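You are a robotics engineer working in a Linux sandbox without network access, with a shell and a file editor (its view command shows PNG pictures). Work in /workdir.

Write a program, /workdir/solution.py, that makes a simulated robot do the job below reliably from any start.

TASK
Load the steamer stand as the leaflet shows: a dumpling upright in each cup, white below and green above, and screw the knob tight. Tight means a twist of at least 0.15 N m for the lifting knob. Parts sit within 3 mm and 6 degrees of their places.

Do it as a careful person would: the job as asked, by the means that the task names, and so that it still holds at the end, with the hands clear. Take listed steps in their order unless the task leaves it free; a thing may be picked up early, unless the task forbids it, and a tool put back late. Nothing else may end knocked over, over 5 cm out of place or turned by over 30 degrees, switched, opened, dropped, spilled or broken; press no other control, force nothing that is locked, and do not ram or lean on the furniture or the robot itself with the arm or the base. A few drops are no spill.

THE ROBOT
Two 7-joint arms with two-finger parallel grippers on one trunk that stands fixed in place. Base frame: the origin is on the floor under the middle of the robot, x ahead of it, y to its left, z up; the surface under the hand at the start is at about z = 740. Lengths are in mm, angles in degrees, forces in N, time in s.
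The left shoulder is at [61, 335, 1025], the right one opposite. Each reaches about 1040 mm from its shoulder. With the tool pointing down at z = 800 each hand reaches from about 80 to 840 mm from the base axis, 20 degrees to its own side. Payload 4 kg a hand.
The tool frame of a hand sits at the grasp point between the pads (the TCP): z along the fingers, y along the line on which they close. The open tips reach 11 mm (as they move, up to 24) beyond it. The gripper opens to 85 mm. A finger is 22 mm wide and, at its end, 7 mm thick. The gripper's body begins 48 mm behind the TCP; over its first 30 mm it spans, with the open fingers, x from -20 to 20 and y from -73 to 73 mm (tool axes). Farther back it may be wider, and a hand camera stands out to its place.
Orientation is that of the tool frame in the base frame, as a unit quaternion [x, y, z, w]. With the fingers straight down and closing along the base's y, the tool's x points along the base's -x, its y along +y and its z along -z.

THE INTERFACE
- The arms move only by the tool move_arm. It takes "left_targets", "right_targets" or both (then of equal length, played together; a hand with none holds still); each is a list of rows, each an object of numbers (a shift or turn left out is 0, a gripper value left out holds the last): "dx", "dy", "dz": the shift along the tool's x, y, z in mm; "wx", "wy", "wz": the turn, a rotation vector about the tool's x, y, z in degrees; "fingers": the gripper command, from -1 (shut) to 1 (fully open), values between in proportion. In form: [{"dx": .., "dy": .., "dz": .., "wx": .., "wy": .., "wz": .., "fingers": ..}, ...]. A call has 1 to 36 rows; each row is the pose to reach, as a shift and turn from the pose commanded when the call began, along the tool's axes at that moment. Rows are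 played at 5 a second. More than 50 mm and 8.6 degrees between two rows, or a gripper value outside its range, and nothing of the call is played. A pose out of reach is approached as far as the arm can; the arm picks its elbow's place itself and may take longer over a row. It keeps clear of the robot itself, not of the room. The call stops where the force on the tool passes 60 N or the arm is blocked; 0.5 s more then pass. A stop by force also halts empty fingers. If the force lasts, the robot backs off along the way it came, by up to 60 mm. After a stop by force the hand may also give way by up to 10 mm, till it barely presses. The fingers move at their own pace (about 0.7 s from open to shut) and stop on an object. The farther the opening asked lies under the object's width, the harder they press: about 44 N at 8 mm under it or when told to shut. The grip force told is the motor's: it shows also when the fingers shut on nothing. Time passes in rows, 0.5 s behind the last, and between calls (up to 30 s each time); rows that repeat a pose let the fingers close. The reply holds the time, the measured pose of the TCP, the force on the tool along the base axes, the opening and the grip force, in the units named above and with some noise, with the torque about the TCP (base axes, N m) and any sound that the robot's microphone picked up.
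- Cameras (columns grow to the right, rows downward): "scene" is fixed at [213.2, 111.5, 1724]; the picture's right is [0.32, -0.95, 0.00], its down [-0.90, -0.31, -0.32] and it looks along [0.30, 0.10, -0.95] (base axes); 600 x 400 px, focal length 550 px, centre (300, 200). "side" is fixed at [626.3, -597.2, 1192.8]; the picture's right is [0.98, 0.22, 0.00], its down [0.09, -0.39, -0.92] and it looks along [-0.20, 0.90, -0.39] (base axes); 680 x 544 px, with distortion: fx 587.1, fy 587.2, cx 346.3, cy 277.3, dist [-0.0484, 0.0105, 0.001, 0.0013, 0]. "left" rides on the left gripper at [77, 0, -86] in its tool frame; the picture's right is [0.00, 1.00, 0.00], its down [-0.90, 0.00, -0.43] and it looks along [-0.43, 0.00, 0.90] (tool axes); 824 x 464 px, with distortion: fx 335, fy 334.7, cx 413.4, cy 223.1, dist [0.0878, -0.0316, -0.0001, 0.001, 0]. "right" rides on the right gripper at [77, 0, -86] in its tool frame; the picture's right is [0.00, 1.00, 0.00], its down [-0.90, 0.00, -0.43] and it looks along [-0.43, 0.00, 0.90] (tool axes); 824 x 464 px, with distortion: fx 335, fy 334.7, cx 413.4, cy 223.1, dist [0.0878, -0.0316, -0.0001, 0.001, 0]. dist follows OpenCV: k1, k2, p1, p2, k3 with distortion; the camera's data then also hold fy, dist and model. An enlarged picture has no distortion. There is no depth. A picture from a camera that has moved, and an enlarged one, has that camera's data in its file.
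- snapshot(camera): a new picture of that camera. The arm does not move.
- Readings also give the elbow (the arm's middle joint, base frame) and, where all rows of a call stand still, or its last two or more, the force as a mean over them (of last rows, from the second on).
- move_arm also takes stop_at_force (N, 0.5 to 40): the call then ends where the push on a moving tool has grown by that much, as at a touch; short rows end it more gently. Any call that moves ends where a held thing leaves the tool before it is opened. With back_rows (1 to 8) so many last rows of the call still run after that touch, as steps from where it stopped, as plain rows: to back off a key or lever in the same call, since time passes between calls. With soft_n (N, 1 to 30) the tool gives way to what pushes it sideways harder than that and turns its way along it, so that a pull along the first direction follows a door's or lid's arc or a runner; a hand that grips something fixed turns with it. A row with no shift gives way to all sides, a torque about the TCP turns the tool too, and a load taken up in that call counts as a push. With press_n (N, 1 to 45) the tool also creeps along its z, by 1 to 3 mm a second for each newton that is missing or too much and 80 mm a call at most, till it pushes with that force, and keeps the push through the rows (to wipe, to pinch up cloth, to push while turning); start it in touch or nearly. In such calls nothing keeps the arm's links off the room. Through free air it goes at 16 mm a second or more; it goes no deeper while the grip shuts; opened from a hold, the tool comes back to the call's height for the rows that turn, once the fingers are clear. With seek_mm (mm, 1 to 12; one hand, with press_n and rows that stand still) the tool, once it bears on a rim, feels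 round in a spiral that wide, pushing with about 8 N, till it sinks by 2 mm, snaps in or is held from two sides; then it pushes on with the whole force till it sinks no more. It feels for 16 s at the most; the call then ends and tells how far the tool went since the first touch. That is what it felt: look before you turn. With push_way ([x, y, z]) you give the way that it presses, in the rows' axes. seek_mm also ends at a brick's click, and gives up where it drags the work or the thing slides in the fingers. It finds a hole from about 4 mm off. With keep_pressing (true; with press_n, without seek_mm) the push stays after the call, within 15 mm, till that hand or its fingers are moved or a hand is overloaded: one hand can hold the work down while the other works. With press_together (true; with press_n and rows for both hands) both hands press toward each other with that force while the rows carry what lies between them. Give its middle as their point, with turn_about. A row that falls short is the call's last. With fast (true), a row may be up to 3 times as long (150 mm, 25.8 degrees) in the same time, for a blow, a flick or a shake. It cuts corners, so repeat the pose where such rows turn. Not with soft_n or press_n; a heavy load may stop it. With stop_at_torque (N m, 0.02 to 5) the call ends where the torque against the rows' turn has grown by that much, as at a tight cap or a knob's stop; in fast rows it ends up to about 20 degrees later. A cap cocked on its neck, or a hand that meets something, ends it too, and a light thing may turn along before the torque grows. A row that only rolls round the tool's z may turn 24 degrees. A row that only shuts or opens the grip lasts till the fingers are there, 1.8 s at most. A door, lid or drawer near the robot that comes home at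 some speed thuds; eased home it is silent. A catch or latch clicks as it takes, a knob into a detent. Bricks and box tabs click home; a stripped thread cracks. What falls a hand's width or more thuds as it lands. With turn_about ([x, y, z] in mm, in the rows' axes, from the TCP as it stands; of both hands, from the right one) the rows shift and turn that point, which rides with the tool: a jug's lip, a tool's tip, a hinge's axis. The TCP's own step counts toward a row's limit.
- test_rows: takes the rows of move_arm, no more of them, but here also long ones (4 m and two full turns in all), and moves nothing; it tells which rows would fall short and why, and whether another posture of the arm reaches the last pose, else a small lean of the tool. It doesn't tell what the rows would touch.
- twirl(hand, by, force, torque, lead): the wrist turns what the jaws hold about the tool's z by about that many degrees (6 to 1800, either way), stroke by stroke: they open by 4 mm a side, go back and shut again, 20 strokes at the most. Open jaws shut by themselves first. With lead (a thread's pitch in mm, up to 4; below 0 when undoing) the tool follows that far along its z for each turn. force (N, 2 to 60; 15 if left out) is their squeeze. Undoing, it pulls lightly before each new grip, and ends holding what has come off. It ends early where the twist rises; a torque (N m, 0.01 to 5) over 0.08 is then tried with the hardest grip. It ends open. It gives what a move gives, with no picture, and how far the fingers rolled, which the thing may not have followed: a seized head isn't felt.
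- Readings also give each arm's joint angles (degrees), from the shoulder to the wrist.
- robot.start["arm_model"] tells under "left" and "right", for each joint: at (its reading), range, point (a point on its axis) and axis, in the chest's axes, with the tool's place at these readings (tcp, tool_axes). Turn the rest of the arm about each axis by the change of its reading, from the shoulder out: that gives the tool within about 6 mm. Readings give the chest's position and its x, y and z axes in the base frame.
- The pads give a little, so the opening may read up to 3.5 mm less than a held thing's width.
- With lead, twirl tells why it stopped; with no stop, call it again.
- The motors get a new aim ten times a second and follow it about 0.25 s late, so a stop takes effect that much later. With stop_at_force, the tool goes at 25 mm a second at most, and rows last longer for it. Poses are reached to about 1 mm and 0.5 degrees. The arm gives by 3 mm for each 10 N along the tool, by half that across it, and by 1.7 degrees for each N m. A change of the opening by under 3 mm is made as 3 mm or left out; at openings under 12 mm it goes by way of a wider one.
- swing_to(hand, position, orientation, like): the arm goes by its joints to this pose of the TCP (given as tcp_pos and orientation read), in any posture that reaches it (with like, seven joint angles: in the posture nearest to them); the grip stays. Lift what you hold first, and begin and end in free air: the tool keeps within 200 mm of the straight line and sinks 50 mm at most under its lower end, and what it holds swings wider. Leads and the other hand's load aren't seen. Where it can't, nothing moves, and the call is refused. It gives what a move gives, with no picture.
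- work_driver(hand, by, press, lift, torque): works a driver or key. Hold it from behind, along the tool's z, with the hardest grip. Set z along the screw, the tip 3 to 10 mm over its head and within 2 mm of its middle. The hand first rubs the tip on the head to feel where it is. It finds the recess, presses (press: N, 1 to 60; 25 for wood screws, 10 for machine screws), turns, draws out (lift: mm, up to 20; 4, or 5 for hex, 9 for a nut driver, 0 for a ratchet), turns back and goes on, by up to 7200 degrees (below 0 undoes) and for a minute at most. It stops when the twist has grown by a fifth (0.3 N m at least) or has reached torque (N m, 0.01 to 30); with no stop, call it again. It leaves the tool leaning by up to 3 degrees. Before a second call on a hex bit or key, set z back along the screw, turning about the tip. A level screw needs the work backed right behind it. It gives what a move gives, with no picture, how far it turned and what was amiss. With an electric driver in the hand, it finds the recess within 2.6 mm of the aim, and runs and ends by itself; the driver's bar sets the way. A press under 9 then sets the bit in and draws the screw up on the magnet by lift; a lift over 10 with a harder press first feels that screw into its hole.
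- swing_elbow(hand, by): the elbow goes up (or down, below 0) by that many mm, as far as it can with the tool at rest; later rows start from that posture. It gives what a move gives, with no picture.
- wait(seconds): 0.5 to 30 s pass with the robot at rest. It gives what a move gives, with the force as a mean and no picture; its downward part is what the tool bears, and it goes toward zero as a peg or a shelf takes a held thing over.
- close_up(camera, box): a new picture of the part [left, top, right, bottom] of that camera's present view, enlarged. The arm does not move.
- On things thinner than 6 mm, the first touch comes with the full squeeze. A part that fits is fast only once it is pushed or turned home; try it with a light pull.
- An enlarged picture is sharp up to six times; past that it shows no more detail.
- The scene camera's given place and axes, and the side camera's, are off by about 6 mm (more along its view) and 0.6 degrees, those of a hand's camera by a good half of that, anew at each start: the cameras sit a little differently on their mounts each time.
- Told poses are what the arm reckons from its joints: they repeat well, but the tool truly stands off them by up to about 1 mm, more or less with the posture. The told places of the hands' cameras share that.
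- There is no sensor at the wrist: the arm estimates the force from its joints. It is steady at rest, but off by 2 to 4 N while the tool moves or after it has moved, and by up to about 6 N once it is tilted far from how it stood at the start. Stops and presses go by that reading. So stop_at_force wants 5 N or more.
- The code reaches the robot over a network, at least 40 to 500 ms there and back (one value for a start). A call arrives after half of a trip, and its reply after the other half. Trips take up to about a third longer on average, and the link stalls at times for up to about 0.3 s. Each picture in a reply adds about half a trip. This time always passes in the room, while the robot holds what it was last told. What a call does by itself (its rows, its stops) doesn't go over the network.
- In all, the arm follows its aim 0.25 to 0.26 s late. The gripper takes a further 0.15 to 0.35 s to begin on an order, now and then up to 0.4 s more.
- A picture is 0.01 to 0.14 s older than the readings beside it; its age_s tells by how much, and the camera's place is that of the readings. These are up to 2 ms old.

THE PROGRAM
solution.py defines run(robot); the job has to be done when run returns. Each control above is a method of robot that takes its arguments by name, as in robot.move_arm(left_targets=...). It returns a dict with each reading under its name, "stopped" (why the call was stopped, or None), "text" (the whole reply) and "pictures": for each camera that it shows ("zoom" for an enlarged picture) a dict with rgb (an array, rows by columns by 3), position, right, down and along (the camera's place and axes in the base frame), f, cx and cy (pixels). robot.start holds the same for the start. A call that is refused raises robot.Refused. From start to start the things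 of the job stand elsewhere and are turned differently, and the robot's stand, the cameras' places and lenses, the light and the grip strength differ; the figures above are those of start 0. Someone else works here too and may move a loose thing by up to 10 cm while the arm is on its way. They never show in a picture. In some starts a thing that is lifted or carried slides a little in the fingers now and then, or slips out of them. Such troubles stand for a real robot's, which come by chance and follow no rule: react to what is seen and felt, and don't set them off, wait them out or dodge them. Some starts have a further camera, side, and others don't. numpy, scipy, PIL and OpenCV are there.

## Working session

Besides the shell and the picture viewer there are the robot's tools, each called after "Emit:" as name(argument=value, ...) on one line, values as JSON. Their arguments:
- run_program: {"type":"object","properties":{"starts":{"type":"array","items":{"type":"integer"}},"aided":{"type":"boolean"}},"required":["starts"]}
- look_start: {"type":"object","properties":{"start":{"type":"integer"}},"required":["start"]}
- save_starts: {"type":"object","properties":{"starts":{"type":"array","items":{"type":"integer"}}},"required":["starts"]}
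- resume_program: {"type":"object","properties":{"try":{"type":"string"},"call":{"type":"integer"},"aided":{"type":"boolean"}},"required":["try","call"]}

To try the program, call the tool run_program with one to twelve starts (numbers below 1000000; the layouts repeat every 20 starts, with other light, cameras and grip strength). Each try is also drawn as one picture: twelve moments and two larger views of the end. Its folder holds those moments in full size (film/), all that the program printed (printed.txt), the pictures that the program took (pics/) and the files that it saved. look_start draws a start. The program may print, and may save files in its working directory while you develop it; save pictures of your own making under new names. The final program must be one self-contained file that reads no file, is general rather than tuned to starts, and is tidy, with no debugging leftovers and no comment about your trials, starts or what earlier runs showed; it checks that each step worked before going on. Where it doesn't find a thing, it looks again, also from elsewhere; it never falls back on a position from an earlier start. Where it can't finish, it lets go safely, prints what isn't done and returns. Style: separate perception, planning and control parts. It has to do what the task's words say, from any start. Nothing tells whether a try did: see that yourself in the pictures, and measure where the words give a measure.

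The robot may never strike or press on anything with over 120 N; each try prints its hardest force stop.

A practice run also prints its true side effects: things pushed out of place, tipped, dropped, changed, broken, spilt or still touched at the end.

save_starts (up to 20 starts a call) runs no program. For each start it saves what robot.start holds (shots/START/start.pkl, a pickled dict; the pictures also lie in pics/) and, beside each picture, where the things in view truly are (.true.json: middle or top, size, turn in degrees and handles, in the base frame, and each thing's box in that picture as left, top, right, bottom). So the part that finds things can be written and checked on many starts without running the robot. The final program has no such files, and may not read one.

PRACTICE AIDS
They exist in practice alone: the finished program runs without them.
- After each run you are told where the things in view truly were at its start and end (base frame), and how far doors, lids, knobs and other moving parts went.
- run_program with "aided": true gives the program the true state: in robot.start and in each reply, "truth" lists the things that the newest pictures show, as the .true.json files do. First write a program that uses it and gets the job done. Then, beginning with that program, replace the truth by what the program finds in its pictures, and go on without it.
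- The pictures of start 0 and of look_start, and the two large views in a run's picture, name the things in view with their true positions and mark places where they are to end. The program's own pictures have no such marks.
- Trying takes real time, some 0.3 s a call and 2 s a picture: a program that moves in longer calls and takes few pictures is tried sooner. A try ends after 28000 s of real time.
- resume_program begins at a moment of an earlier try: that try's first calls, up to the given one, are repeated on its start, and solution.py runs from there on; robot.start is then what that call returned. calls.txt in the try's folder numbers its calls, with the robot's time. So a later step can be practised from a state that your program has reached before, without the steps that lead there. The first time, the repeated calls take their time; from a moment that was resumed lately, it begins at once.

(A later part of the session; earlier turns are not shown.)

```bash
cd /workdir && cat src/b1_view.py src/b2_outline.py
```

```text
# =============================================================================
# Perception
# =============================================================================


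class View:
    """A picture of the hand camera, with the geometry to measure in it."""

    def __init__(self, picture, tool, opening, mount_error):
        axes = np.array([picture["right"], picture["down"], picture["along"]], float).T
        self.told = pose(picture["position"], Rotation.from_matrix(axes).as_matrix())
        self.mount_error = mount_error
        self.focal = np.array([picture["f"], picture.get("fy", picture["f"])], float)
        self.centre = np.array([picture["cx"], picture["cy"]], float)
        self.distortion = np.asarray(picture.get("dist", np.zeros(5)), float)
        self.rgb = picture["rgb"].astype(np.float32)
        self.free = self._free_of_hand(tool, opening)

    @property
    def pose(self):
        return self.told @ self.mount_error

    @property
    def position(self):
        return self.pose[:3, 3]

    def project(self, points, camera=None):
        """Pixels of points; those outside the lens's field land far off the picture."""
        camera = self.pose if camera is None else camera
        local = (points - camera[:3, 3]) @ camera[:3, :3]
        depth = np.maximum(local[..., 2], 1e-3)
        x, y = local[..., 0] / depth, local[..., 1] / depth
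        k1, k2, p1, p2, k3 = self.distortion
        r2 = np.minimum(x * x + y * y, 2.4)
        gain = 1 + r2 * (k1 + r2 * (k2 + r2 * k3))
        bent = np.stack([x * gain + 2 * p1 * x * y + p2 * (r2 + 2 * x * x),
                         y * gain + p1 * (r2 + 2 * y * y) + 2 * p2 * x * y], -1)
        return np.clip(bent * self.focal + self.centre, -9e3, 9e3)

    def scale(self, point):
        """Pixels to the millimetre at a point."""
        return self.focal[0] / max((point - self.position) @ self.pose[:3, 2], 20.0)

    def smoothed(self, point, blur):
        """The picture, blurred by so many millimetres as measured at a point."""
        return cv2.GaussianBlur(self.rgb, (0, 0), max(blur * self.scale(point), 0.6))

    @staticmethod
    def sample(image, pixels, border=cv2.BORDER_REPLICATE):
        grid = pixels.astype(np.float32).reshape(-1, pixels.shape[-2], 2)
        values = cv2.remap(image, grid, None, cv2.INTER_LINEAR, borderMode=border)
        return values.reshape(pixels.shape[:-1] + image.shape[2:])

    def shows(self, pixels):
        return self.sample(self.free, pixels, cv2.BORDER_CONSTANT) > 0.99

    def _free_of_hand(self, tool, opening):
        free = np.ones(self.rgb.shape[:2], np.float32)
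        for box in hand_boxes(opening):
            if box[2][1] > -70:
                axes = [np.linspace(low - 0.5, high + 0.5, 5) for low, high in box]
                points = carry(tool, np.stack(np.meshgrid(*axes), -1).reshape(-1, 3))
                ahead = (points - self.position) @ self.pose[:3, 2] > 15.0
                hull = cv2.convexHull(self.project(points[ahead]).round().astype(np.int32))
                cv2.fillConvexPoly(free, hull, 0.0)
        return free


class Chart:
    """A regular grid on a plane, on which pictures can be laid out flat."""

    def __init__(self, plane, low, high, step):
        self.plane, self.low, self.step = plane, np.asarray(low, float), step
        x, y = (np.arange(a, b, step) for a, b in zip(low, high))
        self.points = carry(plane, np.stack(np.meshgrid(x, y, 0.0), -1)[:, :, 0])

    def flat(self, view):
        """A view's colours on the grid, and where it shows the grid."""
        pixels = view.project(self.points)
        image = view.smoothed(self.points.mean((0, 1)), self.step / 2.5)
        return view.sample(image, pixels), view.shows(pixels)

    def place(self, cells):
        """Plane coordinates of (row, column) cells."""
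        return self.low + self.step * np.asarray(cells, float)[..., ::-1]


def peaks(image, spacing, least):
    """(Row, column) of an image's local maxima, strongest first."""
    cells = np.argwhere((image >= ndimage.maximum_filter(image, spacing)) & (image > least))
    return cells[np.argsort(-image[tuple(cells.T)])]


def nudged(where, change):
    """A pose shifted and turned along its own axes."""
    return where @ pose(change[:3], turn(change[3:]))


# ----- Plates, by the pattern of their vents ---------------------------------

def dark_spots(view, chart):
    """Plane coordinates of what looks like vents on a chart."""
    rgb, shown = chart.flat(view)
    grey = rgb.mean(2)
    size = int(5.5 / chart.step) | 1
    ground = cv2.morphologyEx(grey, cv2.MORPH_CLOSE, cv2.getStructuringElement(cv2.MORPH_ELLIPSE, (size, size)))
    depth = cv2.GaussianBlur((ground - grey) / (ground + 20.0), (0, 0), 0.8 / chart.step)
    cells = peaks(depth * ndimage.binary_erosion(shown, iterations=size // 2), size, 0.13)[:400]
    if not len(cells):
        return np.zeros((0, 2))
    angles = np.radians(np.arange(0, 360, 30))
    around = cells[:, None] + 3.6 / chart.step * np.stack([np.sin(angles), np.cos(angles)], -1)
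    lone = View.sample(depth, around[..., ::-1]).max(1) < 0.6 * depth[tuple(cells.T)]
    offsets = np.argwhere(np.ones((size, size))) - size // 2
    patches = cells[lone, None] + offsets
    weights = depth[patches[..., 0], patches[..., 1]]
    weights = np.maximum(weights - 0.5 * weights.max(1, keepdims=True), 0.0)
    return chart.place((patches * weights[..., None]).sum(1) / weights.sum(1)[:, None])


def vent_patterns(spots, least=8):
    """Poses, in the spots' plane, at which the vent pattern covers many spots; best first."""
    votes = []
    for yaw in np.arange(-45.0, 45.0, 2.0) if len(spots) >= least else ():
        centres = (spots[:, None] - (VENTS @ turn(yaw * UP).T)[:, :2]).reshape(-1, 2)
        support = KDTree(centres).query_ball_point(centres, 2.2, return_length=True)
        votes += [(support[i], *centres[i], yaw) for i in np.flatnonzero(support >= least)]
    found = []
    for _, x, y, yaw in sorted(votes, reverse=True):
        if all(math.hypot(x - other[0, 3], y - other[1, 3]) > 1.6 * PLATE.radius for other in found):
            found.append(pose((x, y, 0.0), turn(yaw * UP)))
    return found


def vent_sightings(view, plate, gate=3.0):
    """The vents that a view shows near where a plate's pose puts them, and their pixels."""
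    chart = Chart(plate @ pose(FLOOR_HEIGHT * UP), (-88, -88), (88, 88), 0.4)
    spots = dark_spots(view, chart)
    if not len(spots):
        return np.zeros((0, 3)), np.zeros((0, 2))
    distance, nearest = KDTree(spots).query(VENTS[:, :2])
    seen = spots[nearest[distance < gate]]
    return VENTS[distance < gate], view.project(carry(chart.plane, np.c_[seen, np.zeros(len(seen))]))


def fit_plate(views, plate):
    """Refine a plate's pose in all six ways; None if too few vents bear it out."""
    for gate in (4.0, 2.5):
        sightings = [(view, *vent_sightings(view, plate, gate)) for view in views]
        vents = np.unique(np.vstack([seen for _, seen, _ in sightings]), axis=0)
        if len(vents) < 8 or np.ptp(vents, axis=0).max() < 50.0:
            return None

        def misfit(change):
            where = nudged(plate, change)
            errors = [(view.project(carry(where, seen)) - pixels).ravel() / view.scale(where[:3, 3])
                      for view, seen, pixels in sightings]
            return np.concatenate(errors + [0.02 * change[3:5]])

        solution = least_squares(misfit, np.zeros(6), loss="soft_l1", f_scale=0.15)
        plate = nudged(plate, solution.x)
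    return plate if np.median(np.abs(solution.fun)) < 0.3 else None


def find_plate(view, expected, reach):
    """A plate within some reach of an expected pose, turned as nearly like it as its symmetry allows."""
    half = PLATE.radius + reach
    for lift in (0.0, 7.0, -7.0):
        plane = expected @ pose((FLOOR_HEIGHT + lift) * UP)
        spots = dark_spots(view, Chart(plane, (-half, -half), (half, half), 0.6))
        for pattern in vent_patterns(spots):
            if np.linalg.norm(pattern[:2, 3]) < reach:
                plate = fit_plate([view], plane @ pattern @ pose(-FLOOR_HEIGHT * UP))
                if plate is not None:
                    return plate
    return None


def calibrate(sightings, plate):
    """The hand camera's error on its mount and a level plate's pose, from views of its vents."""
    def misfit(change):
        error, where = nudged(np.eye(4), change[:6]), nudged(plate, np.r_[change[6:9], 0, 0, change[9]])
        errors = [(view.project(carry(where, vents), view.told @ error) - pixels).ravel()
                  / view.scale(where[:3, 3]) for view, vents, pixels in sightings]
        return np.concatenate(errors + [0.2 * change[:3], change[3:6]])

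    solution = least_squares(misfit, np.zeros(10), loss="soft_l1", f_scale=0.5)
    change = solution.x
    return nudged(np.eye(4), change[:6]), nudged(plate, np.r_[change[6:9], 0, 0, change[9]]), solution.fun


# ----- Round parts, by their outlines ----------------------------------------

def circle(height, radius, count=72):
    angles = np.linspace(0, 2 * np.pi, count, endpoint=False)
    return np.stack([radius * np.cos(angles), radius * np.sin(angles), np.full(count, float(height))], -1)


def edge_field(image, blur, faint=0.08):
    """Edge strength from 0 to 1, as a vector at twice the edge normal's angle."""
    gx, gy = (cv2.Sobel(image, cv2.CV_32F, dx, 1 - dx) / 8.0 for dx in (1, 0))
    field = np.stack([(gx * gx - gy * gy).sum(2), 2 * (gx * gy).sum(2)], -1)
    size = np.linalg.norm(field, axis=2) + 1e-9
    contrast = np.sqrt(size) * 1.5 * math.hypot(blur, 1.0) / (image.mean(2) + 25.0)
    return field * (contrast / (contrast + faint) / size)[..., None]


def doubled(normals):
    x, y = normals[..., 0], normals[..., 1]
    return np.stack([x * x - y * y, 2 * x * y], -1)


class Outline:
    """The edges that a view should show of a part: points in the part's axes, normals in the picture."""

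    def __init__(self, view, kind, where):
        self.view, self.scale = view, view.scale(carry(where, kind.height / 2 * UP))
        spacing = max(kind.radius / 25.0, 0.9) * self.scale
        clouds = [np.vstack([circle(*ring) for ring in body]) for body in kind.shape.bodies]
        pixels = [view.project(carry(where, cloud)).astype(np.float32) for cloud in clouds]
        corners = [cv2.convexHull(spots, returnPoints=False)[:, 0] for spots in pixels]
        loops = [(cloud[hull], [spots[other] for spots, other in zip(pixels, corners) if other is not hull])
                 for cloud, hull in zip(clouds, corners)]
        eye = carry(np.linalg.inv(where), view.position)[2]
        loops += [(circle(height, radius), []) for height, radius in kind.shape.rings
                  if (eye > height + 20.0 if height else eye < -20.0)]
        points, normals = [], []
        for loop, covers in loops:
            loop = np.vstack([loop, loop[:1]])
            run = np.r_[0, np.linalg.norm(np.diff(view.project(carry(where, loop)), axis=0), axis=1).cumsum()]
            stops = np.linspace(0, run[-1], int(np.clip(run[-1] / spacing, 8, 200)), endpoint=False)
            loop = np.stack([np.interp(stops, run, values) for values in loop.T], -1)
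            spots = view.project(carry(where, loop))
            along = unit(np.roll(spots, -1, 0) - np.roll(spots, 1, 0) + 1e-9)
            bare = [all(cv2.pointPolygonTest(cover, tuple(spot), False) < 0 for cover in covers) for spot in spots]
            points.append(loop[bare])
            normals.append(along[bare, ::-1] * (1, -1))
        self.points, self.normals = np.vstack(points), np.vstack(normals)

    def scores(self, field, where, shifts):
        """Sums of the edge evidence and of the points in sight, for each shift of the part."""
        pixels = self.view.project(carry(where, self.points) + shifts[:, None])
        shown = self.view.shows(pixels)
        evidence = (self.view.sample(field, pixels) * doubled(self.normals)).sum(2)
        return (evidence * shown).sum(1), shown.sum(1)

    def edges(self, image, where, reach):
        """The pixels of the picture's edges next to the points, and how clear each is."""
        offsets = np.linspace(-reach, reach, 25) * self.scale
        pixels = self.view.project(carry(where, self.points))
        lines = pixels[:, None] + offsets[:, None] * self.normals[:, None]
        colours = self.view.sample(image, lines)
        slope = np.linalg.norm(np.gradient(colours, axis=1), axis=2) / (offsets[1] - offsets[0]) * self.scale
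        crest = (slope[:, 1:-1] >= slope[:, :-2]) & (slope[:, 1:-1] > slope[:, 2:])
        nearness = np.exp(-2.0 * np.linspace(-1, 1, 25)[1:-1] ** 2)
        best = np.argmax(slope[:, 1:-1] * crest * nearness, axis=1) + 1
        before, top, after = (slope[np.arange(len(best)), best + step] for step in (-1, 0, 1))
        fine = np.clip((before - after) / np.minimum(2 * (before - 2 * top + after), -1e-6), -0.5, 0.5)
        contrast = top / (colours.mean((1, 2)) + 25.0)
        clearness = contrast / (contrast + 0.15) * crest.any(1) * self.view.shows(lines).all(1)
        return pixels + np.interp(best + fine, np.arange(25), offsets)[:, None] * self.normals, clearness


@dataclass
class Fit:
    """A part's pose as found in pictures, and the share of its outline that they bear out."""
    pose: np.ndarray
    support: float


def search_outline(views, kind, where, shifts):
    """The best of some shifts of a pose, by the edges that the views show."""
    evidence, count, full = 0.0, 0.0, 0.0
    for view in views:
        outline = Outline(view, kind, where)
        field = edge_field(view.smoothed(where[:3, 3], 0.5), 0.5 * outline.scale)
        sums = outline.scores(field, where, shifts)
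        evidence, count, full = evidence + sums[0], count + sums[1], full + len(outline.points)
    return shifted(where, shifts[np.argmax(evidence / (count + 0.25 * full))])


def fit_outline(views, kind, where, slides, swings=(), pivot=None):
    """Refine a pose by shifts along some directions and turns about some axes through a pivot."""
    ways = np.array([np.r_[way, 0, 0, 0] for way in slides] + [np.r_[0, 0, 0, way] for way in swings], float)
    pivot = carry(where, kind.height / 2 * UP) if pivot is None else pivot
    start, change = where, np.zeros(len(ways))
    images = [view.smoothed(pivot, 0.25) for view in views]

    def moved(change):
        step = change @ ways
        return pose(pivot + step[:3], turn(step[3:])) @ pose(-pivot) @ start

    for reach in (2.5, 1.6, 1.2):
        outlines = [Outline(view, kind, where) for view in views]
        found = [outline.edges(image, where, reach) for outline, image in zip(outlines, images)]
        clearness = np.concatenate([clear for _, clear in found])

        def gaps(change):
            where = moved(change)
            return np.concatenate([((outline.view.project(carry(where, outline.points)) - pixels)
                                    * outline.normals).sum(1) / outline.scale
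                                   for outline, (pixels, _) in zip(outlines, found)])

        change = least_squares(lambda change: np.r_[clearness * gaps(change), 0.03 * change], change,
                               loss="cauchy", f_scale=0.08 * reach, max_nfev=15).x
        where = moved(change)
    in_sight = max(np.count_nonzero(clearness), 0.3 * len(clearness))
    return Fit(where, float((clearness * np.exp(-(gaps(change) / 0.7) ** 2)).sum() / in_sight))


def grid(directions, reach, step=1.0):
    """Shifts that fill a ball of some reach, along given directions."""
    steps = np.arange(-math.floor(reach / step), math.floor(reach / step) + 1) * step
    shifts = np.stack(np.meshgrid(*[steps] * len(directions)), -1).reshape(-1, len(directions)) @ np.array(directions)
    return shifts[np.linalg.norm(shifts, axis=1) <= reach]
```

```bash
cd /workdir && cat src/b3_pleats.py src/b4_survey.py
```

```text
# ----- Dumplings, by their pleats as well -------------------------------------

def pleat_model():
    """Points on a dumpling's top, the way that creases run there, and the surface's normals."""
    outward, level = circle(0.0, 1.0, 36), np.tile(UP, (36, 1))
    rings = [(circle(29.3, 5.2, 36), np.cross(UP, outward), level),
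             (circle(30.0, 3.2, 36), outward, level)]
    rings += [(circle(height, radius, 36), unit(outward - 0.9 * UP), unit(0.9 * outward + UP))
              for height, radius in PLEATED_TOP]
    return [np.vstack(values) for values in zip(*rings)]


def pleat_evidence(view, where, shifts):
    """How well a view's creases bear out a dumpling, for each shift of a pose."""
    points, runs, normals = pleat_model()
    points, runs, normals = carry(where, points), runs @ where[:3, :3].T, normals @ where[:3, :3].T
    along = unit(view.project(points + 0.5 * runs) - view.project(points) + 1e-9)
    field = edge_field(view.smoothed(where[:3, 3], 0.35), 0.35 * view.scale(where[:3, 3]), 0.025)
    pixels = view.project(points + shifts[:, None])
    facing = np.clip(3.0 * (normals * unit(view.position - points)).sum(1) - 0.6, 0.0, 1.0) * view.shows(pixels)
    evidence = -(facing * (view.sample(field, pixels) * doubled(along)).sum(2)).sum(1)
    return evidence / (facing.sum(1) + 0.15 * len(points))


def outline_evidence(view, kind, where, shifts):
    """How well a view's edges bear out a part's outline, for each shift of a pose."""
    outline = Outline(view, kind, where)
    field = edge_field(view.smoothed(where[:3, 3], 0.5), 0.5 * outline.scale)
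    evidence, count = outline.scores(field, where, shifts)
    return evidence / (count + 0.25 * len(outline.points))


# ----- Close measurements of a part whose place is roughly known -------------

LEAST_SUPPORT = 0.38


def measure_lean(views, kind, fit, slides, axes):
    """Let a dumpling's fit lean about some axes, if its outline and pleats together bear that out."""
    unturned = fit_pleats(views, fit.pose, np.zeros((1, 3))).support + fit.support
    best, best_score = fit, unturned + 0.02
    for reach in (10.0, 30.0):
        pleats = fit_pleats(views, fit.pose, grid(axes, reach, reach / 15.0))
        turned = fit_outline(views, kind, pleats.pose, slides)
        if pleats.support + turned.support > best_score:
            best, best_score = turned, pleats.support + turned.support + 0.02
    return best


def measure_standing(views, kind, guess, floors=()):
    """A part that stands near a guess, at the same height or at that of a floor that suits it better."""
    fit = fit_outline(views, kind, search_outline(views, kind, guess, grid(LEVEL, 8.0)), LEVEL)
    if floors:
        free = fit_outline(views, kind, fit_outline(views, kind, fit.pose, np.eye(3)).pose, np.eye(3)).pose
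        floor = min([guess[2, 3], *floors], key=lambda floor: abs(floor - free[2, 3]))
        if abs(floor - guess[2, 3]) > 3.0:
            fit = max(fit, fit_outline(views, kind, at_height(free, floor), LEVEL), key=lambda fit: fit.support)
    return measure_lean(views, kind, fit, LEVEL, LEVEL) if kind in DUMPLINGS else fit


def measure_held(view, kind, tool, opening, guess):
    """A part between the pads, which may have slid along them or swung about the line on which they close."""
    x, y, z = tool[:3, :3].T
    if kind in DUMPLINGS:
        side = unit(np.cross(y, guess[:3, 2]))
        guess = pose(guess[:3, 3], np.column_stack([side, np.cross(guess[:3, 2], side), guess[:3, 2]]))
        squash = np.diag([1.0, min((opening + 1.7) / (2 * kind.radius), 1.0), 1.0, 1.0])
        start = search_outline([view], kind, guess @ squash, grid([x, z], 5.0))
        fit = measure_lean([view], kind, fit_outline([view], kind, start, [x, y, z]), [x, y, z], [y])
        return Fit(fit.pose @ np.linalg.inv(squash), fit.support)
    pivot, fits = carry(guess, kind.pinch_height * UP), []
    for swing in (0.0, 8.0, -8.0, 16.0, -16.0, 24.0, -24.0):
        start = pose(pivot, turn(swing * y)) @ pose(-pivot) @ guess
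        start = search_outline([view], kind, start, grid([x, z], 9.0))
        fits.append(fit_outline([view], kind, fit_outline([view], kind, start, [x, y, z]).pose, [x, y, z], [y]))
        if fits[-1].support > 0.65:
            break
    return max(fits, key=lambda fit: fit.support)


# ----- Colours, and the search of the table ----------------------------------

TABLE_CHART = Chart(pose(NOMINAL_TABLE * UP), (100, -450), (950, 800), 3.0)


class Palette:
    """Tells colours apart by how they differ from the table's wood, which undoes a colour cast."""

    def __init__(self, view):
        rgb, shown = TABLE_CHART.flat(view)
        tints = self._tint(rgb[shown])
        tints = tints[np.abs(tints[:, 1]) < 0.2]
        self.reference = np.median(tints[tints[:, 0] > np.percentile(tints[:, 0], 93) - 0.15], axis=0)

    @staticmethod
    def _tint(rgb):
        red, green, blue = np.moveaxis(np.log(rgb + 8.0), -1, 0)
        return np.stack([red - blue, green - (red + blue) / 2], -1)

    def _offsets(self, rgb):
        """Warmth and greenness of colours, as against the wood."""
        return np.moveaxis(self._tint(rgb) - self.reference, -1, 0)

    def wood(self, rgb):
        warmth, greenness = self._offsets(rgb)
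        return (np.abs(warmth) < 0.22) & (np.abs(greenness) < 0.09)

    def board(self, rgb):
        return self._offsets(rgb)[0] < -0.65

    def like(self, kind, rgb, view):
        """Where colours from a view could belong to a kind of part."""
        warmth, greenness = self._offsets(rgb)
        if kind is GREEN:
            return greenness > 0.13
        grey = (warmth < -0.18) & (greenness < 0.13) & ~self.board(rgb)
        sparse = view.rgb[::8, ::8]
        wood = self.wood(sparse)
        light = rgb.mean(-1) / (np.median(sparse[wood].mean(-1)) if wood.mean() > 0.03 else 0.6 * sparse.mean())
        if kind is WHITE:
            return grey & (light > 0.9)
        return grey & (light < 0.9) if kind is KNOB else grey


class Room:
    """The table, and what hems it in: a wall at its left end, the leaflet leaning away at the back, clutter."""

    def __init__(self, views, palette):
        wood, board = False, False
        for view in views:
            rgb, shown = TABLE_CHART.flat(view)
            wood = wood | ndimage.binary_opening(shown & palette.wood(rgb) & (rgb.mean(2) > 25), iterations=2)
            board = board | shown & palette.board(rgb)
        cells = np.argwhere(wood & (wood.sum(1, keepdims=True) > 8))
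        places = TABLE_CHART.place(cells)
        self.area, self.wall = (places.min(0), places.max(0)), places[:, 1].max()
        hull = cv2.convexHull(cells[:, ::-1].astype(np.int32))
        top = cv2.fillConvexPoly(np.zeros(wood.shape, np.uint8), hull, 1).astype(bool)
        labels, count = ndimage.label(ndimage.binary_opening(top & ~wood & ~board, iterations=3))
        patches = [TABLE_CHART.place(np.argwhere(labels == n + 1)) for n in range(count)]
        sheet = max(patches, key=lambda patch: len(patch) * (patch[:, 0].max() > self.area[1][0] - 100.0))
        rows = np.unique(sheet[:, 1])
        front = np.array([sheet[sheet[:, 1] == y, 0].min() for y in rows])
        self.leaflet_foot = np.median(front) - 6.0
        self.leaflet_span = rows[front < self.leaflet_foot + 30.0][[0, -1]]
        others = np.vstack([np.zeros((0, 2))] + [patch for patch in patches if patch is not sheet and len(patch) > 400])
        self.covered = np.unique(np.round(others / 20.0), axis=0) * 20.0
        self.clutter = np.zeros((0, 2))

    def explain(self, parts):
        """Count as clutter whatever covers the table and is not one of these parts."""
        unexplained = np.all([np.linalg.norm(self.covered - part.pose[:2, 3], axis=1) > part.kind.radius + 45.0
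                              for part in parts], axis=0)
        self.clutter = self.covered[unexplained]

    def on_leaflet(self, point):
        return point[0] > self.leaflet_foot and self.leaflet_span[0] - 60.0 < point[1] < self.leaflet_span[1] + 60.0


def disc(radius):
    size = math.ceil(radius)
    return (np.hypot(*np.mgrid[-size:size + 1, -size:size + 1]) <= radius).astype(np.float32)


def colour_spots(views, palette, kind, height, area):
    """Places at a height where the views show a patch of a kind's colour and size; best first."""
    chart = Chart(pose(height * UP), *area, 2.0)
    votes, weight = 0.0, 1e-6
    for view in views:
        rgb, shown = chart.flat(view)
        steepness = shown * unit(view.position - chart.points)[..., 2] ** 8
        votes, weight = votes + steepness * palette.like(kind, rgb, view), weight + steepness
    share = (votes / weight).astype(np.float32)
    inner, edge, outer = (disc((kind.radius + more) / chart.step) for more in (-1.0, 3.0, 9.0))
    within, near, far = (cv2.filter2D(share, -1, kernel, borderType=cv2.BORDER_CONSTANT)
                         for kernel in (inner, edge, outer))
    score = within / inner.sum() - (far - near) / (outer.sum() - edge.sum())
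    return chart.place(peaks(score, int(kind.radius), 0.2)[:16])


def best_views(views, point, count=2):
    """The views that show a point most nearly from above."""
    showing = [view for view in views if view.shows(view.project(point + circle(0.0, 12.0, 8))).all()]
    return sorted(showing, key=lambda view: -unit(view.position - point)[2])[:count]


def find_standing(views, palette, room, kind, floors):
    """Fits of upright parts of a kind on the table, standing at one of some heights."""
    top = BELLY[2] if kind in DUMPLINGS else kind.height
    fits = []
    for spot in colour_spots(views, palette, kind, floors[0] + top, room.area):
        seen = np.r_[spot, floors[0] + top]
        witnesses = [] if room.on_leaflet(spot) else best_views(views, seen)
        for floor in floors if witnesses else ():
            ray = seen - witnesses[0].position
            guess = pose(seen + ray * (floor - floors[0]) / ray[2] - top * UP)
            guess = search_outline(witnesses, kind, guess, grid(LEVEL, 7.0))
            fit = fit_outline(witnesses, kind, guess, LEVEL)
            if fit.support > 0.3:
                rise = fit_outline(witnesses, kind, fit.pose, np.eye(3)).pose[2, 3] - floor
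                fits.append(Fit(fit.pose, fit.support / (1.0 + (rise / 6.0) ** 2)))
    return fits


def find_plates(views, height, area):
    """Fits of the plates that lie about level at a height within an area."""
    plane, fits = pose((height + FLOOR_HEIGHT) * UP), []
    for view in views:
        low = np.maximum(np.subtract(area[0], PLATE.radius), view.position[:2] - 280.0)
        high = np.minimum(np.add(area[1], PLATE.radius), view.position[:2] + 280.0)
        if np.all(high > low + PLATE.radius):
            for pattern in vent_patterns(dark_spots(view, Chart(plane, low, high, 0.6))):
                plate = fit_plate([view], pose(height * UP) @ pattern)
                if plate is not None and tilt(plate) < 25.0:
                    fits.append(Fit(plate, len(vent_sightings(view, plate)[0]) / len(VENTS)))
    return fits


def take_stock(views, palette, room, table, wanted, known=()):
    """The wanted parts (kinds, with repeats) that the views show on the table, besides some known ones."""
    options = []
    for kind in set(wanted):
        if kind is PLATE:
            fits = find_plates(views, table, room.area)
        else:
            floors = [table] if kind is STAND else [table + BOARD_HEIGHT, table]
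            fits = find_standing(views, palette, room, kind, floors)
        options += [(fit.support, Part(kind, fit.pose)) for fit in fits if fit.support > LEAST_SUPPORT]
    wanted, found = list(wanted), []
    for _, part in sorted(options, key=lambda option: -option[0]):
        if part.kind in wanted and all(apart(part.pose, other.pose) > 0.8 * (part.kind.radius + other.kind.radius)
                                       for other in [*known, *found]):
            wanted.remove(part.kind)
            found.append(part)
    return found
```

```bash
cd /workdir && cat src/c_plan.py src/d_control.py
```

```text
# =============================================================================
# Planning
# =============================================================================


class Mishap(Exception):
    """Something did not go as planned; the step may be tried anew."""


@dataclass
class Load:
    """A part in the fingers, and its pose in the tool frame."""
    part: Part
    held: np.ndarray

    @property
    def points(self):
        kind = self.part.kind
        return carry(self.held, np.vstack([circle(height, kind.radius, 16) for height in (0.0, kind.height)]))


class World:
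    """What is known about the table: where things stand and what to keep off."""

    def __init__(self, room):
        self.room, self.table = room, NOMINAL_TABLE
        self.stand, self.loose, self.fitted = None, [], []

    @property
    def top_plate(self):
        return next((part for part in reversed(self.fitted) if part.kind is PLATE), None)

    @property
    def post_top(self):
        return self.table + POST_HEIGHT

    def place_for(self, kind):
        """Where the next part, of a given kind, is to stand."""
        if kind in DUMPLINGS:
            return carry(self.top_plate.pose, CUPS[sum(part.kind is kind for part in self.fitted)])
        column = sum(HUB_HEIGHT if part.kind is PLATE else part.kind.height
                     for part in self.fitted if part.kind not in DUMPLINGS)
        return self.stand.pose[:3, 3] + (STAND.height + column) * UP

    def move_stand(self, motion):
        for part in [self.stand, *self.fitted]:
            part.pose = motion @ part.pose

    def obstacles(self, but=None):
        """Upright rings (x, y, inner radius, outer radius, top) round all things but one."""
        rings = [(*self.stand.pose[:2, 3], 0.0, POST_RADIUS, self.post_top)]
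        rings += [(x, y, 0.0, 25.0, self.table + CLUTTER_HEIGHT) for x, y in self.room.clutter]
        for part in [self.stand, *self.loose, *self.fitted]:
            if part is not but:
                kind, (x, y, z) = part.kind, part.middle
                lean = math.sin(math.radians(tilt(part.pose)))
                radius = kind.radius + lean * max(kind.height / 2 - kind.radius / 2, 0.0)
                top = z + kind.height / 2 * abs(part.pose[2, 2]) + lean * kind.radius
                rings.append((x, y, RIM_RADIUS - 1.5 if kind is PLATE else 0.0, radius, top))
        return np.array(rings)


@functools.lru_cache(maxsize=None)
def hand_points(opening):
    """Points on the hand's surface, in the tool frame; densest at the fingertips."""
    clouds = []
    for box in hand_boxes(opening):
        step = 5.0 if box[2][1] > -20 else 9.0 if box[2][1] > -90 else 30.0
        axes = [np.linspace(a, b, math.ceil((b - a) / step) + 1) for a, b in box]
        cloud = np.stack(np.meshgrid(*axes), -1).reshape(-1, 3)
        clouds.append(cloud[np.any((cloud == cloud.min(0)) | (cloud == cloud.max(0)), axis=1)])
    return np.vstack(clouds)


class Planner:
    """Chooses hand poses and ways that the arm reaches and that keep it off other things."""

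    REACH = (272.0, 700.0)
    WRIST_TURN = 145.0
    ROOMY = 12.0
    PITCHES = (0, 10, -10, 20, -20, 30, -30)
    YAWS = np.arange(0.0, 360.0, 15.0)

    def __init__(self, world, linkage):
        self.world, self.linkage = world, linkage

    # ----- Reach and clearance -----

    @property
    def travel_height(self):
        """Height at which fingertips and loads pass over everything."""
        knob_on = any(part.kind is KNOB for part in self.world.fitted)
        return self.world.post_top + 24.0 + knob_on * KNOB.height

    def wrist_offset(self, tool):
        return tool[:3, 3] - WRIST_LENGTH * tool[:3, 2] - self.linkage.shoulder

    def wrist_turn(self, tool):
        """The last joint's angle off the middle of its range, with the elbow up."""
        return wrap(bearing(self.wrist_offset(tool)) + 180.0 - tool_angles(tool)[0])

    def strain(self, tool):
        """By how much a pose lies outside the arm's comfortable range; 0 inside."""
        distance = np.linalg.norm(self.wrist_offset(tool))
        return (max(self.REACH[0] - distance, distance - self.REACH[1], 0.0)
                + max(abs(self.wrist_turn(tool)) - self.WRIST_TURN, 0.0))

    def room_gaps(self, points):
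        """How far points keep from the leaflet (along x) and from the wall (along y)."""
        room = self.world.room
        x, y, z = points.T
        before = room.leaflet_foot + (z - self.world.table) * math.tan(math.radians(LEAFLET_LEAN)) - x
        beside = np.maximum(room.leaflet_span[0] - y, y - room.leaflet_span[1])
        return np.array([np.maximum(before, beside).min(), room.wall - y.max()])

    def clearance(self, tool, opening, rings):
        points = carry(tool, hand_points(opening))
        gap = self.room_gaps(points).min()
        points = points[points[:, 2] < self.world.post_top + self.ROOMY]
        rings = rings[np.linalg.norm(rings[:, :2] - tool[:2, 3], axis=1) < rings[:, 3] + 170.0]
        if not len(points) or not len(rings):
            return gap
        radial = np.linalg.norm(points[:, None, :2] - rings[:, :2], axis=2)
        across = np.maximum(radial - rings[:, 3], np.where(rings[:, 2] > 0, rings[:, 2] - radial, -99))
        above = points[:, 2:] - rings[:, 4]
        outside = np.hypot(np.maximum(across, 0), np.maximum(above, 0))
        return min(gap, (outside + np.minimum(np.maximum(across, above), 0)).min())

    def cost(self, tool, opening, rings):
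        """Cost of coming straight down to a pose from the travel height."""
        strain = max(self.strain(tool), self.strain(at_height(tool, self.travel_height + 50.0)))
        if strain > 40.0:
            return 1000.0 + strain
        gap = self.clearance(tool, opening, rings)
        return (3.0 * strain + max(self.ROOMY - gap, 0.0) + 10.0 * max(3.0 - gap, 0.0)
                + abs(self.wrist_turn(tool)) / 100.0)

    # ----- Ways through free air -----

    def shortfall(self, tool, body):
        """By how much a body that rides on the tool is too near the leaflet or the wall, or too low to travel."""
        points = carry(tool, body)
        return np.maximum(np.r_[20.0 - self.room_gaps(points), self.travel_height - points[:, 2].min()], 0.0)

    def raised(self, tool, body):
        return shifted(tool, self.shortfall(tool, body)[2] * UP)

    def cleared(self, tool, body):
        tool = self.raised(tool, body)
        return shifted(tool, -self.shortfall(tool, body) * (1, 1, 0))

    def route(self, joints, goal, body, depth=0):
        """Stations (tool pose, joints) by which the arm swings to a goal, clear of everything."""
        last = self.linkage.posture(goal)
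        if last is None or depth > 5:
            raise Mishap("the arm finds no way there")
        path = [self.linkage.forward(joints + (last - joints) * share)[0] for share in np.linspace(0, 1, 17)]
        lacks = np.array([self.shortfall(tool, body) for tool in path])
        excess = (lacks - np.maximum(lacks[0], lacks[-1]) - (3.0, 3.0, 6.0)).max(1)
        if excess.max() < 0.0:
            return [(goal, last)]
        worst = np.argmax(excess)
        via = shifted(path[worst], (lacks[worst] + 15.0 * (lacks[worst] > 0)) * (-1, -1, 1))
        first = self.route(joints, via, body, depth + 1)
        return first + self.route(first[-1][1], goal, body, depth + 1)

    # ----- Places to look from -----

    def viewpoint(self, spot, body, wrist_turn, pitch, height):
        """A tool pose, some height over a spot, from which the camera looks at that spot."""
        tool = tool_pose(spot + height * UP, bearing(spot - self.linkage.shoulder) + 180.0 - wrist_turn, pitch)
        camera, gaze = carry(tool, CAMERA), tool[:3, :3] @ GAZE
        seen = camera + gaze * (spot[2] - camera[2]) / gaze[2]
        return self.cleared(shifted(tool, spot - seen), body)

    def viewpoints(self, spot, body, choices):
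        """Those of some (wrist turn, pitch, height) viewpoints that the arm reaches with ease."""
        tools = [self.viewpoint(spot, body, *choice) for choice in choices]
        return [tool for tool in tools if self.strain(tool) < 20.0]

    def scan(self, attempt):
        """Tool poses from which the camera sees the whole of the work, from the wall onwards."""
        x, height = ((420.0, 215.0), (350.0, 260.0), (470.0, 190.0))[attempt % 3]
        tools = [tool_pose((x, self.world.room.wall - back, self.world.table + height), 90.0)
                 for back in np.arange(80.0, 700.0, 140.0) + 35.0 * (attempt % 3)]
        return [tool for tool in tools if self.strain(tool) < 30.0]

    def peek(self, tool, body):
        """A pose like one over the stand, moved aside so that a held plate does not hide the stand."""
        post = self.world.stand.pose[:3, 3]
        options = []
        for swing in (0, 20, -20, 40, -40, 60, -60, 90, -90, 120, -120):
            turned = pose(post, turn(swing * UP)) @ pose(-post) @ tool
            aside = shifted(turned, 150.0 * unit((post - turned[:3, 3]) * (1, 1, 0)))
            options.append((self.strain(aside) + self.shortfall(aside, body)[:2].sum() + abs(swing) / 20.0, aside))
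        return self.cleared(min(options, key=lambda option: option[0])[1], body)

    # ----- Grasps, and poses that set a part down -----

    @staticmethod
    def pinch(kind, spot, yaw, pitch):
        """The tool pose whose pads meet at a spot."""
        tool = tool_pose(spot, yaw, pitch)
        return shifted(tool, -tool[:3, 2] * (tip_reach(kind.width) - kind.pinch_depth))

    def best_pinch(self, kind, spot, pitch, rings):
        tools = [self.pinch(kind, spot, yaw, pitch) for yaw in self.YAWS]
        return min(((self.cost(tool, kind.opening, rings), tool) for tool in tools), key=lambda option: option[0])

    def rim_pinch(self, plate, side, flipped):
        """The tool pose that pinches a plate's rim; side is an angle in the plate's own axes."""
        spot = RIM_RADIUS * heading(side) + PLATE.pinch_height * UP
        return plate @ self.pinch(PLATE, spot, side + (90.0 if flipped else -90.0), 0.0)

    def plate_goals(self, place):
        """The poses in which a plate is right: square to the robot, or to the plate below."""
        below = self.world.top_plate
        yaw = 0.0 if below is None else bearing(below.pose[:3, 0])
        return [pose(place, turn((yaw + quarter) * UP)) for quarter in (0, 90, 180, 270)]

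    def release_place(self, kind, place):
        """The place at which a part is let go: the hand cannot follow the short sleeve all the way down."""
        return place + 25.0 * (kind is SHORT_SLEEVE) * UP

    def grasp(self, part, place):
        """The tool pose that takes an upright part so that it can also be stood at a place."""
        kind, rings, options = part.kind, self.world.obstacles(but=part), []
        if kind is PLATE:
            for quarter, offset, flipped in itertools.product((0, 90, 180, 270), (0.0, 22.5, 45.0), (False, True)):
                side = quarter + (offset if flipped else -offset)
                take = self.rim_pinch(part.pose, side, flipped)
                put = min(self.cost(self.rim_pinch(goal, side, flipped), kind.opening, rings)
                          + self.plate_swing(part.pose, goal) for goal in self.plate_goals(place))
                options.append((self.cost(take, kind.opening, rings) + put + (offset == 0.0), take))
        for pitch in self.PITCHES if kind is not PLATE else ():
            penalty = 0.3 * abs(pitch) + (2.0 if pitch < 0 else 0.0)
            if not options or penalty < min(cost for cost, _ in options):
                take = self.best_pinch(kind, carry(part.pose, kind.pinch_height * UP), pitch, rings)
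                put = self.best_pinch(kind, self.release_place(kind, place) + kind.pinch_height * UP, pitch, rings)
                options.append((take[0] + put[0] + penalty, take[1]))
        return min(options, key=lambda option: option[0])[1]

    @staticmethod
    def plate_swing(start, goal):
        return abs(wrap(bearing(goal[:3, 0]) - bearing(start[:3, 0]))) / 60.0

    def setting(self, load, place):
        """The pose in which a load best stands upright at a place."""
        kind, rings = load.part.kind, self.world.obstacles(but=load.part)
        grip = np.linalg.inv(load.held)
        if kind is PLATE:
            return min(self.plate_goals(place), key=lambda goal: self.plate_swing(load.part.pose, goal)
                       + self.cost(goal @ grip, kind.opening, rings))
        lift = self.release_place(kind, place) - place
        goals = [pose(place, turn((yaw - tool_angles(grip)[0]) * UP)) for yaw in self.YAWS]
        return min(goals, key=lambda goal: self.cost(shifted(goal @ grip, lift), kind.opening, rings))

    def lowest_on_post(self, tool, kind):
        """A pose, raised till the hand's body clears the post that rises between the fingers."""
        while self.clearance(tool, kind.width, self.world.obstacles()[:1]) < 2.0 and tool[2, 3] < self.travel_height:
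            tool = shifted(tool, UP)
        return tool


# =============================================================================
# Control
# =============================================================================


class Arm:
    """One arm, moved by absolute tool poses."""

    MAX_ROWS, ROW_TURN = 35, 4.0

    def __init__(self, robot, side):
        self.robot, self.side, self.reply = robot, side, robot.start
        self.linkage = Linkage(robot.start, side)

    def reading(self, name):
        return self.reply[f"{self.side}_{name}"]

    @property
    def pose(self):
        return pose(self.reading("tcp_pos"), Rotation.from_quat(self.reading("orientation")).as_matrix())

    @property
    def joints(self):
        return np.array(self.reading("joint angles"))

    @property
    def width(self):
        return self.reading("width")

    @property
    def squeeze(self):
        return self.reading("grasp_force")

    def _done(self, reply):
        self.reply = reply
        return reply["stopped"]

    def _rows(self, rows, **options):
        return self._done(self.robot.move_arm(**{f"{self.side}_targets": rows}, **options))

    def move(self, target, step=20.0, **options):
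        """Go straight to a pose by steps of some length; tell why the arm stopped early, if it did."""
        change = np.linalg.inv(self.pose) @ target
        shift, twist = change[:3, 3], Rotation.from_matrix(change[:3, :3]).as_rotvec(degrees=True)
        count = math.ceil(max(np.linalg.norm(shift) / step, np.linalg.norm(twist) / self.ROW_TURN, 1.0))
        shares = np.arange(1, min(count, self.MAX_ROWS) + 1) / count
        rows = [dict(zip(("dx", "dy", "dz", "wx", "wy", "wz"), (share * np.r_[shift, twist]).tolist()))
                for share in np.r_[shares, shares[-1]]]
        stopped = self._rows(rows, **options)
        return stopped if stopped or count <= self.MAX_ROWS else self.move(target, step, **options)

    def swing(self, target, joints):
        """Go by the joints to a pose in a given posture; tell why the arm stopped early, if it did."""
        orientation = Rotation.from_matrix(target[:3, :3]).as_quat().tolist()
        try:
            return self._done(self.robot.swing_to(hand=self.side, position=target[:3, 3].tolist(),
                                                  orientation=orientation, like=joints.tolist()))
        except self.robot.Refused as refusal:
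            return f"the move was refused ({refusal})"

    def grip(self, opening):
        command = float(np.clip(2 * opening / FULL_OPENING - 1, -1, 1))
        for _ in range(3):
            if not self._rows([{"fingers": command}] * 2):
                break
        self._done(self.robot.wait(seconds=0.5))

    def seek(self, force, radius):
        """Feel round for a hole under the tool, pressing straight down."""
        return self._rows([{}] * 3, press_n=force, seek_mm=radius, push_way=(-UP @ self.pose[:3, :3]).tolist())

    def twirl(self, angle, torque):
        return self._done(self.robot.twirl(hand=self.side, by=angle, force=15, torque=torque, lead=THREAD_PITCH))


class Eye:
    """The camera on an arm's hand."""

    def __init__(self, robot, arm):
        self.robot, self.arm, self.mount_error = robot, arm, np.eye(4)
        self.first = self._view(robot.start["pictures"][arm.side])
        self.mount = np.linalg.inv(arm.pose) @ self.first.told

    def _view(self, picture):
        return View(picture, self.arm.pose, self.arm.width, self.mount_error)

    def look(self):
        return self._view(self.robot.snapshot(camera=self.arm.side)["pictures"][self.arm.side])

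    def look_closely(self, point, zoom=2.5):
        size = np.array(self.first.rgb.shape[1::-1])
        pixel = self.first.project(point, self.arm.pose @ self.mount @ self.mount_error)
        corner = np.clip(pixel - size / zoom / 2, 0, size - size / zoom)
        reply = self.robot.close_up(camera=self.arm.side, box=np.r_[corner, corner + size / zoom].tolist())
        return self._view(reply["pictures"]["zoom"])
```

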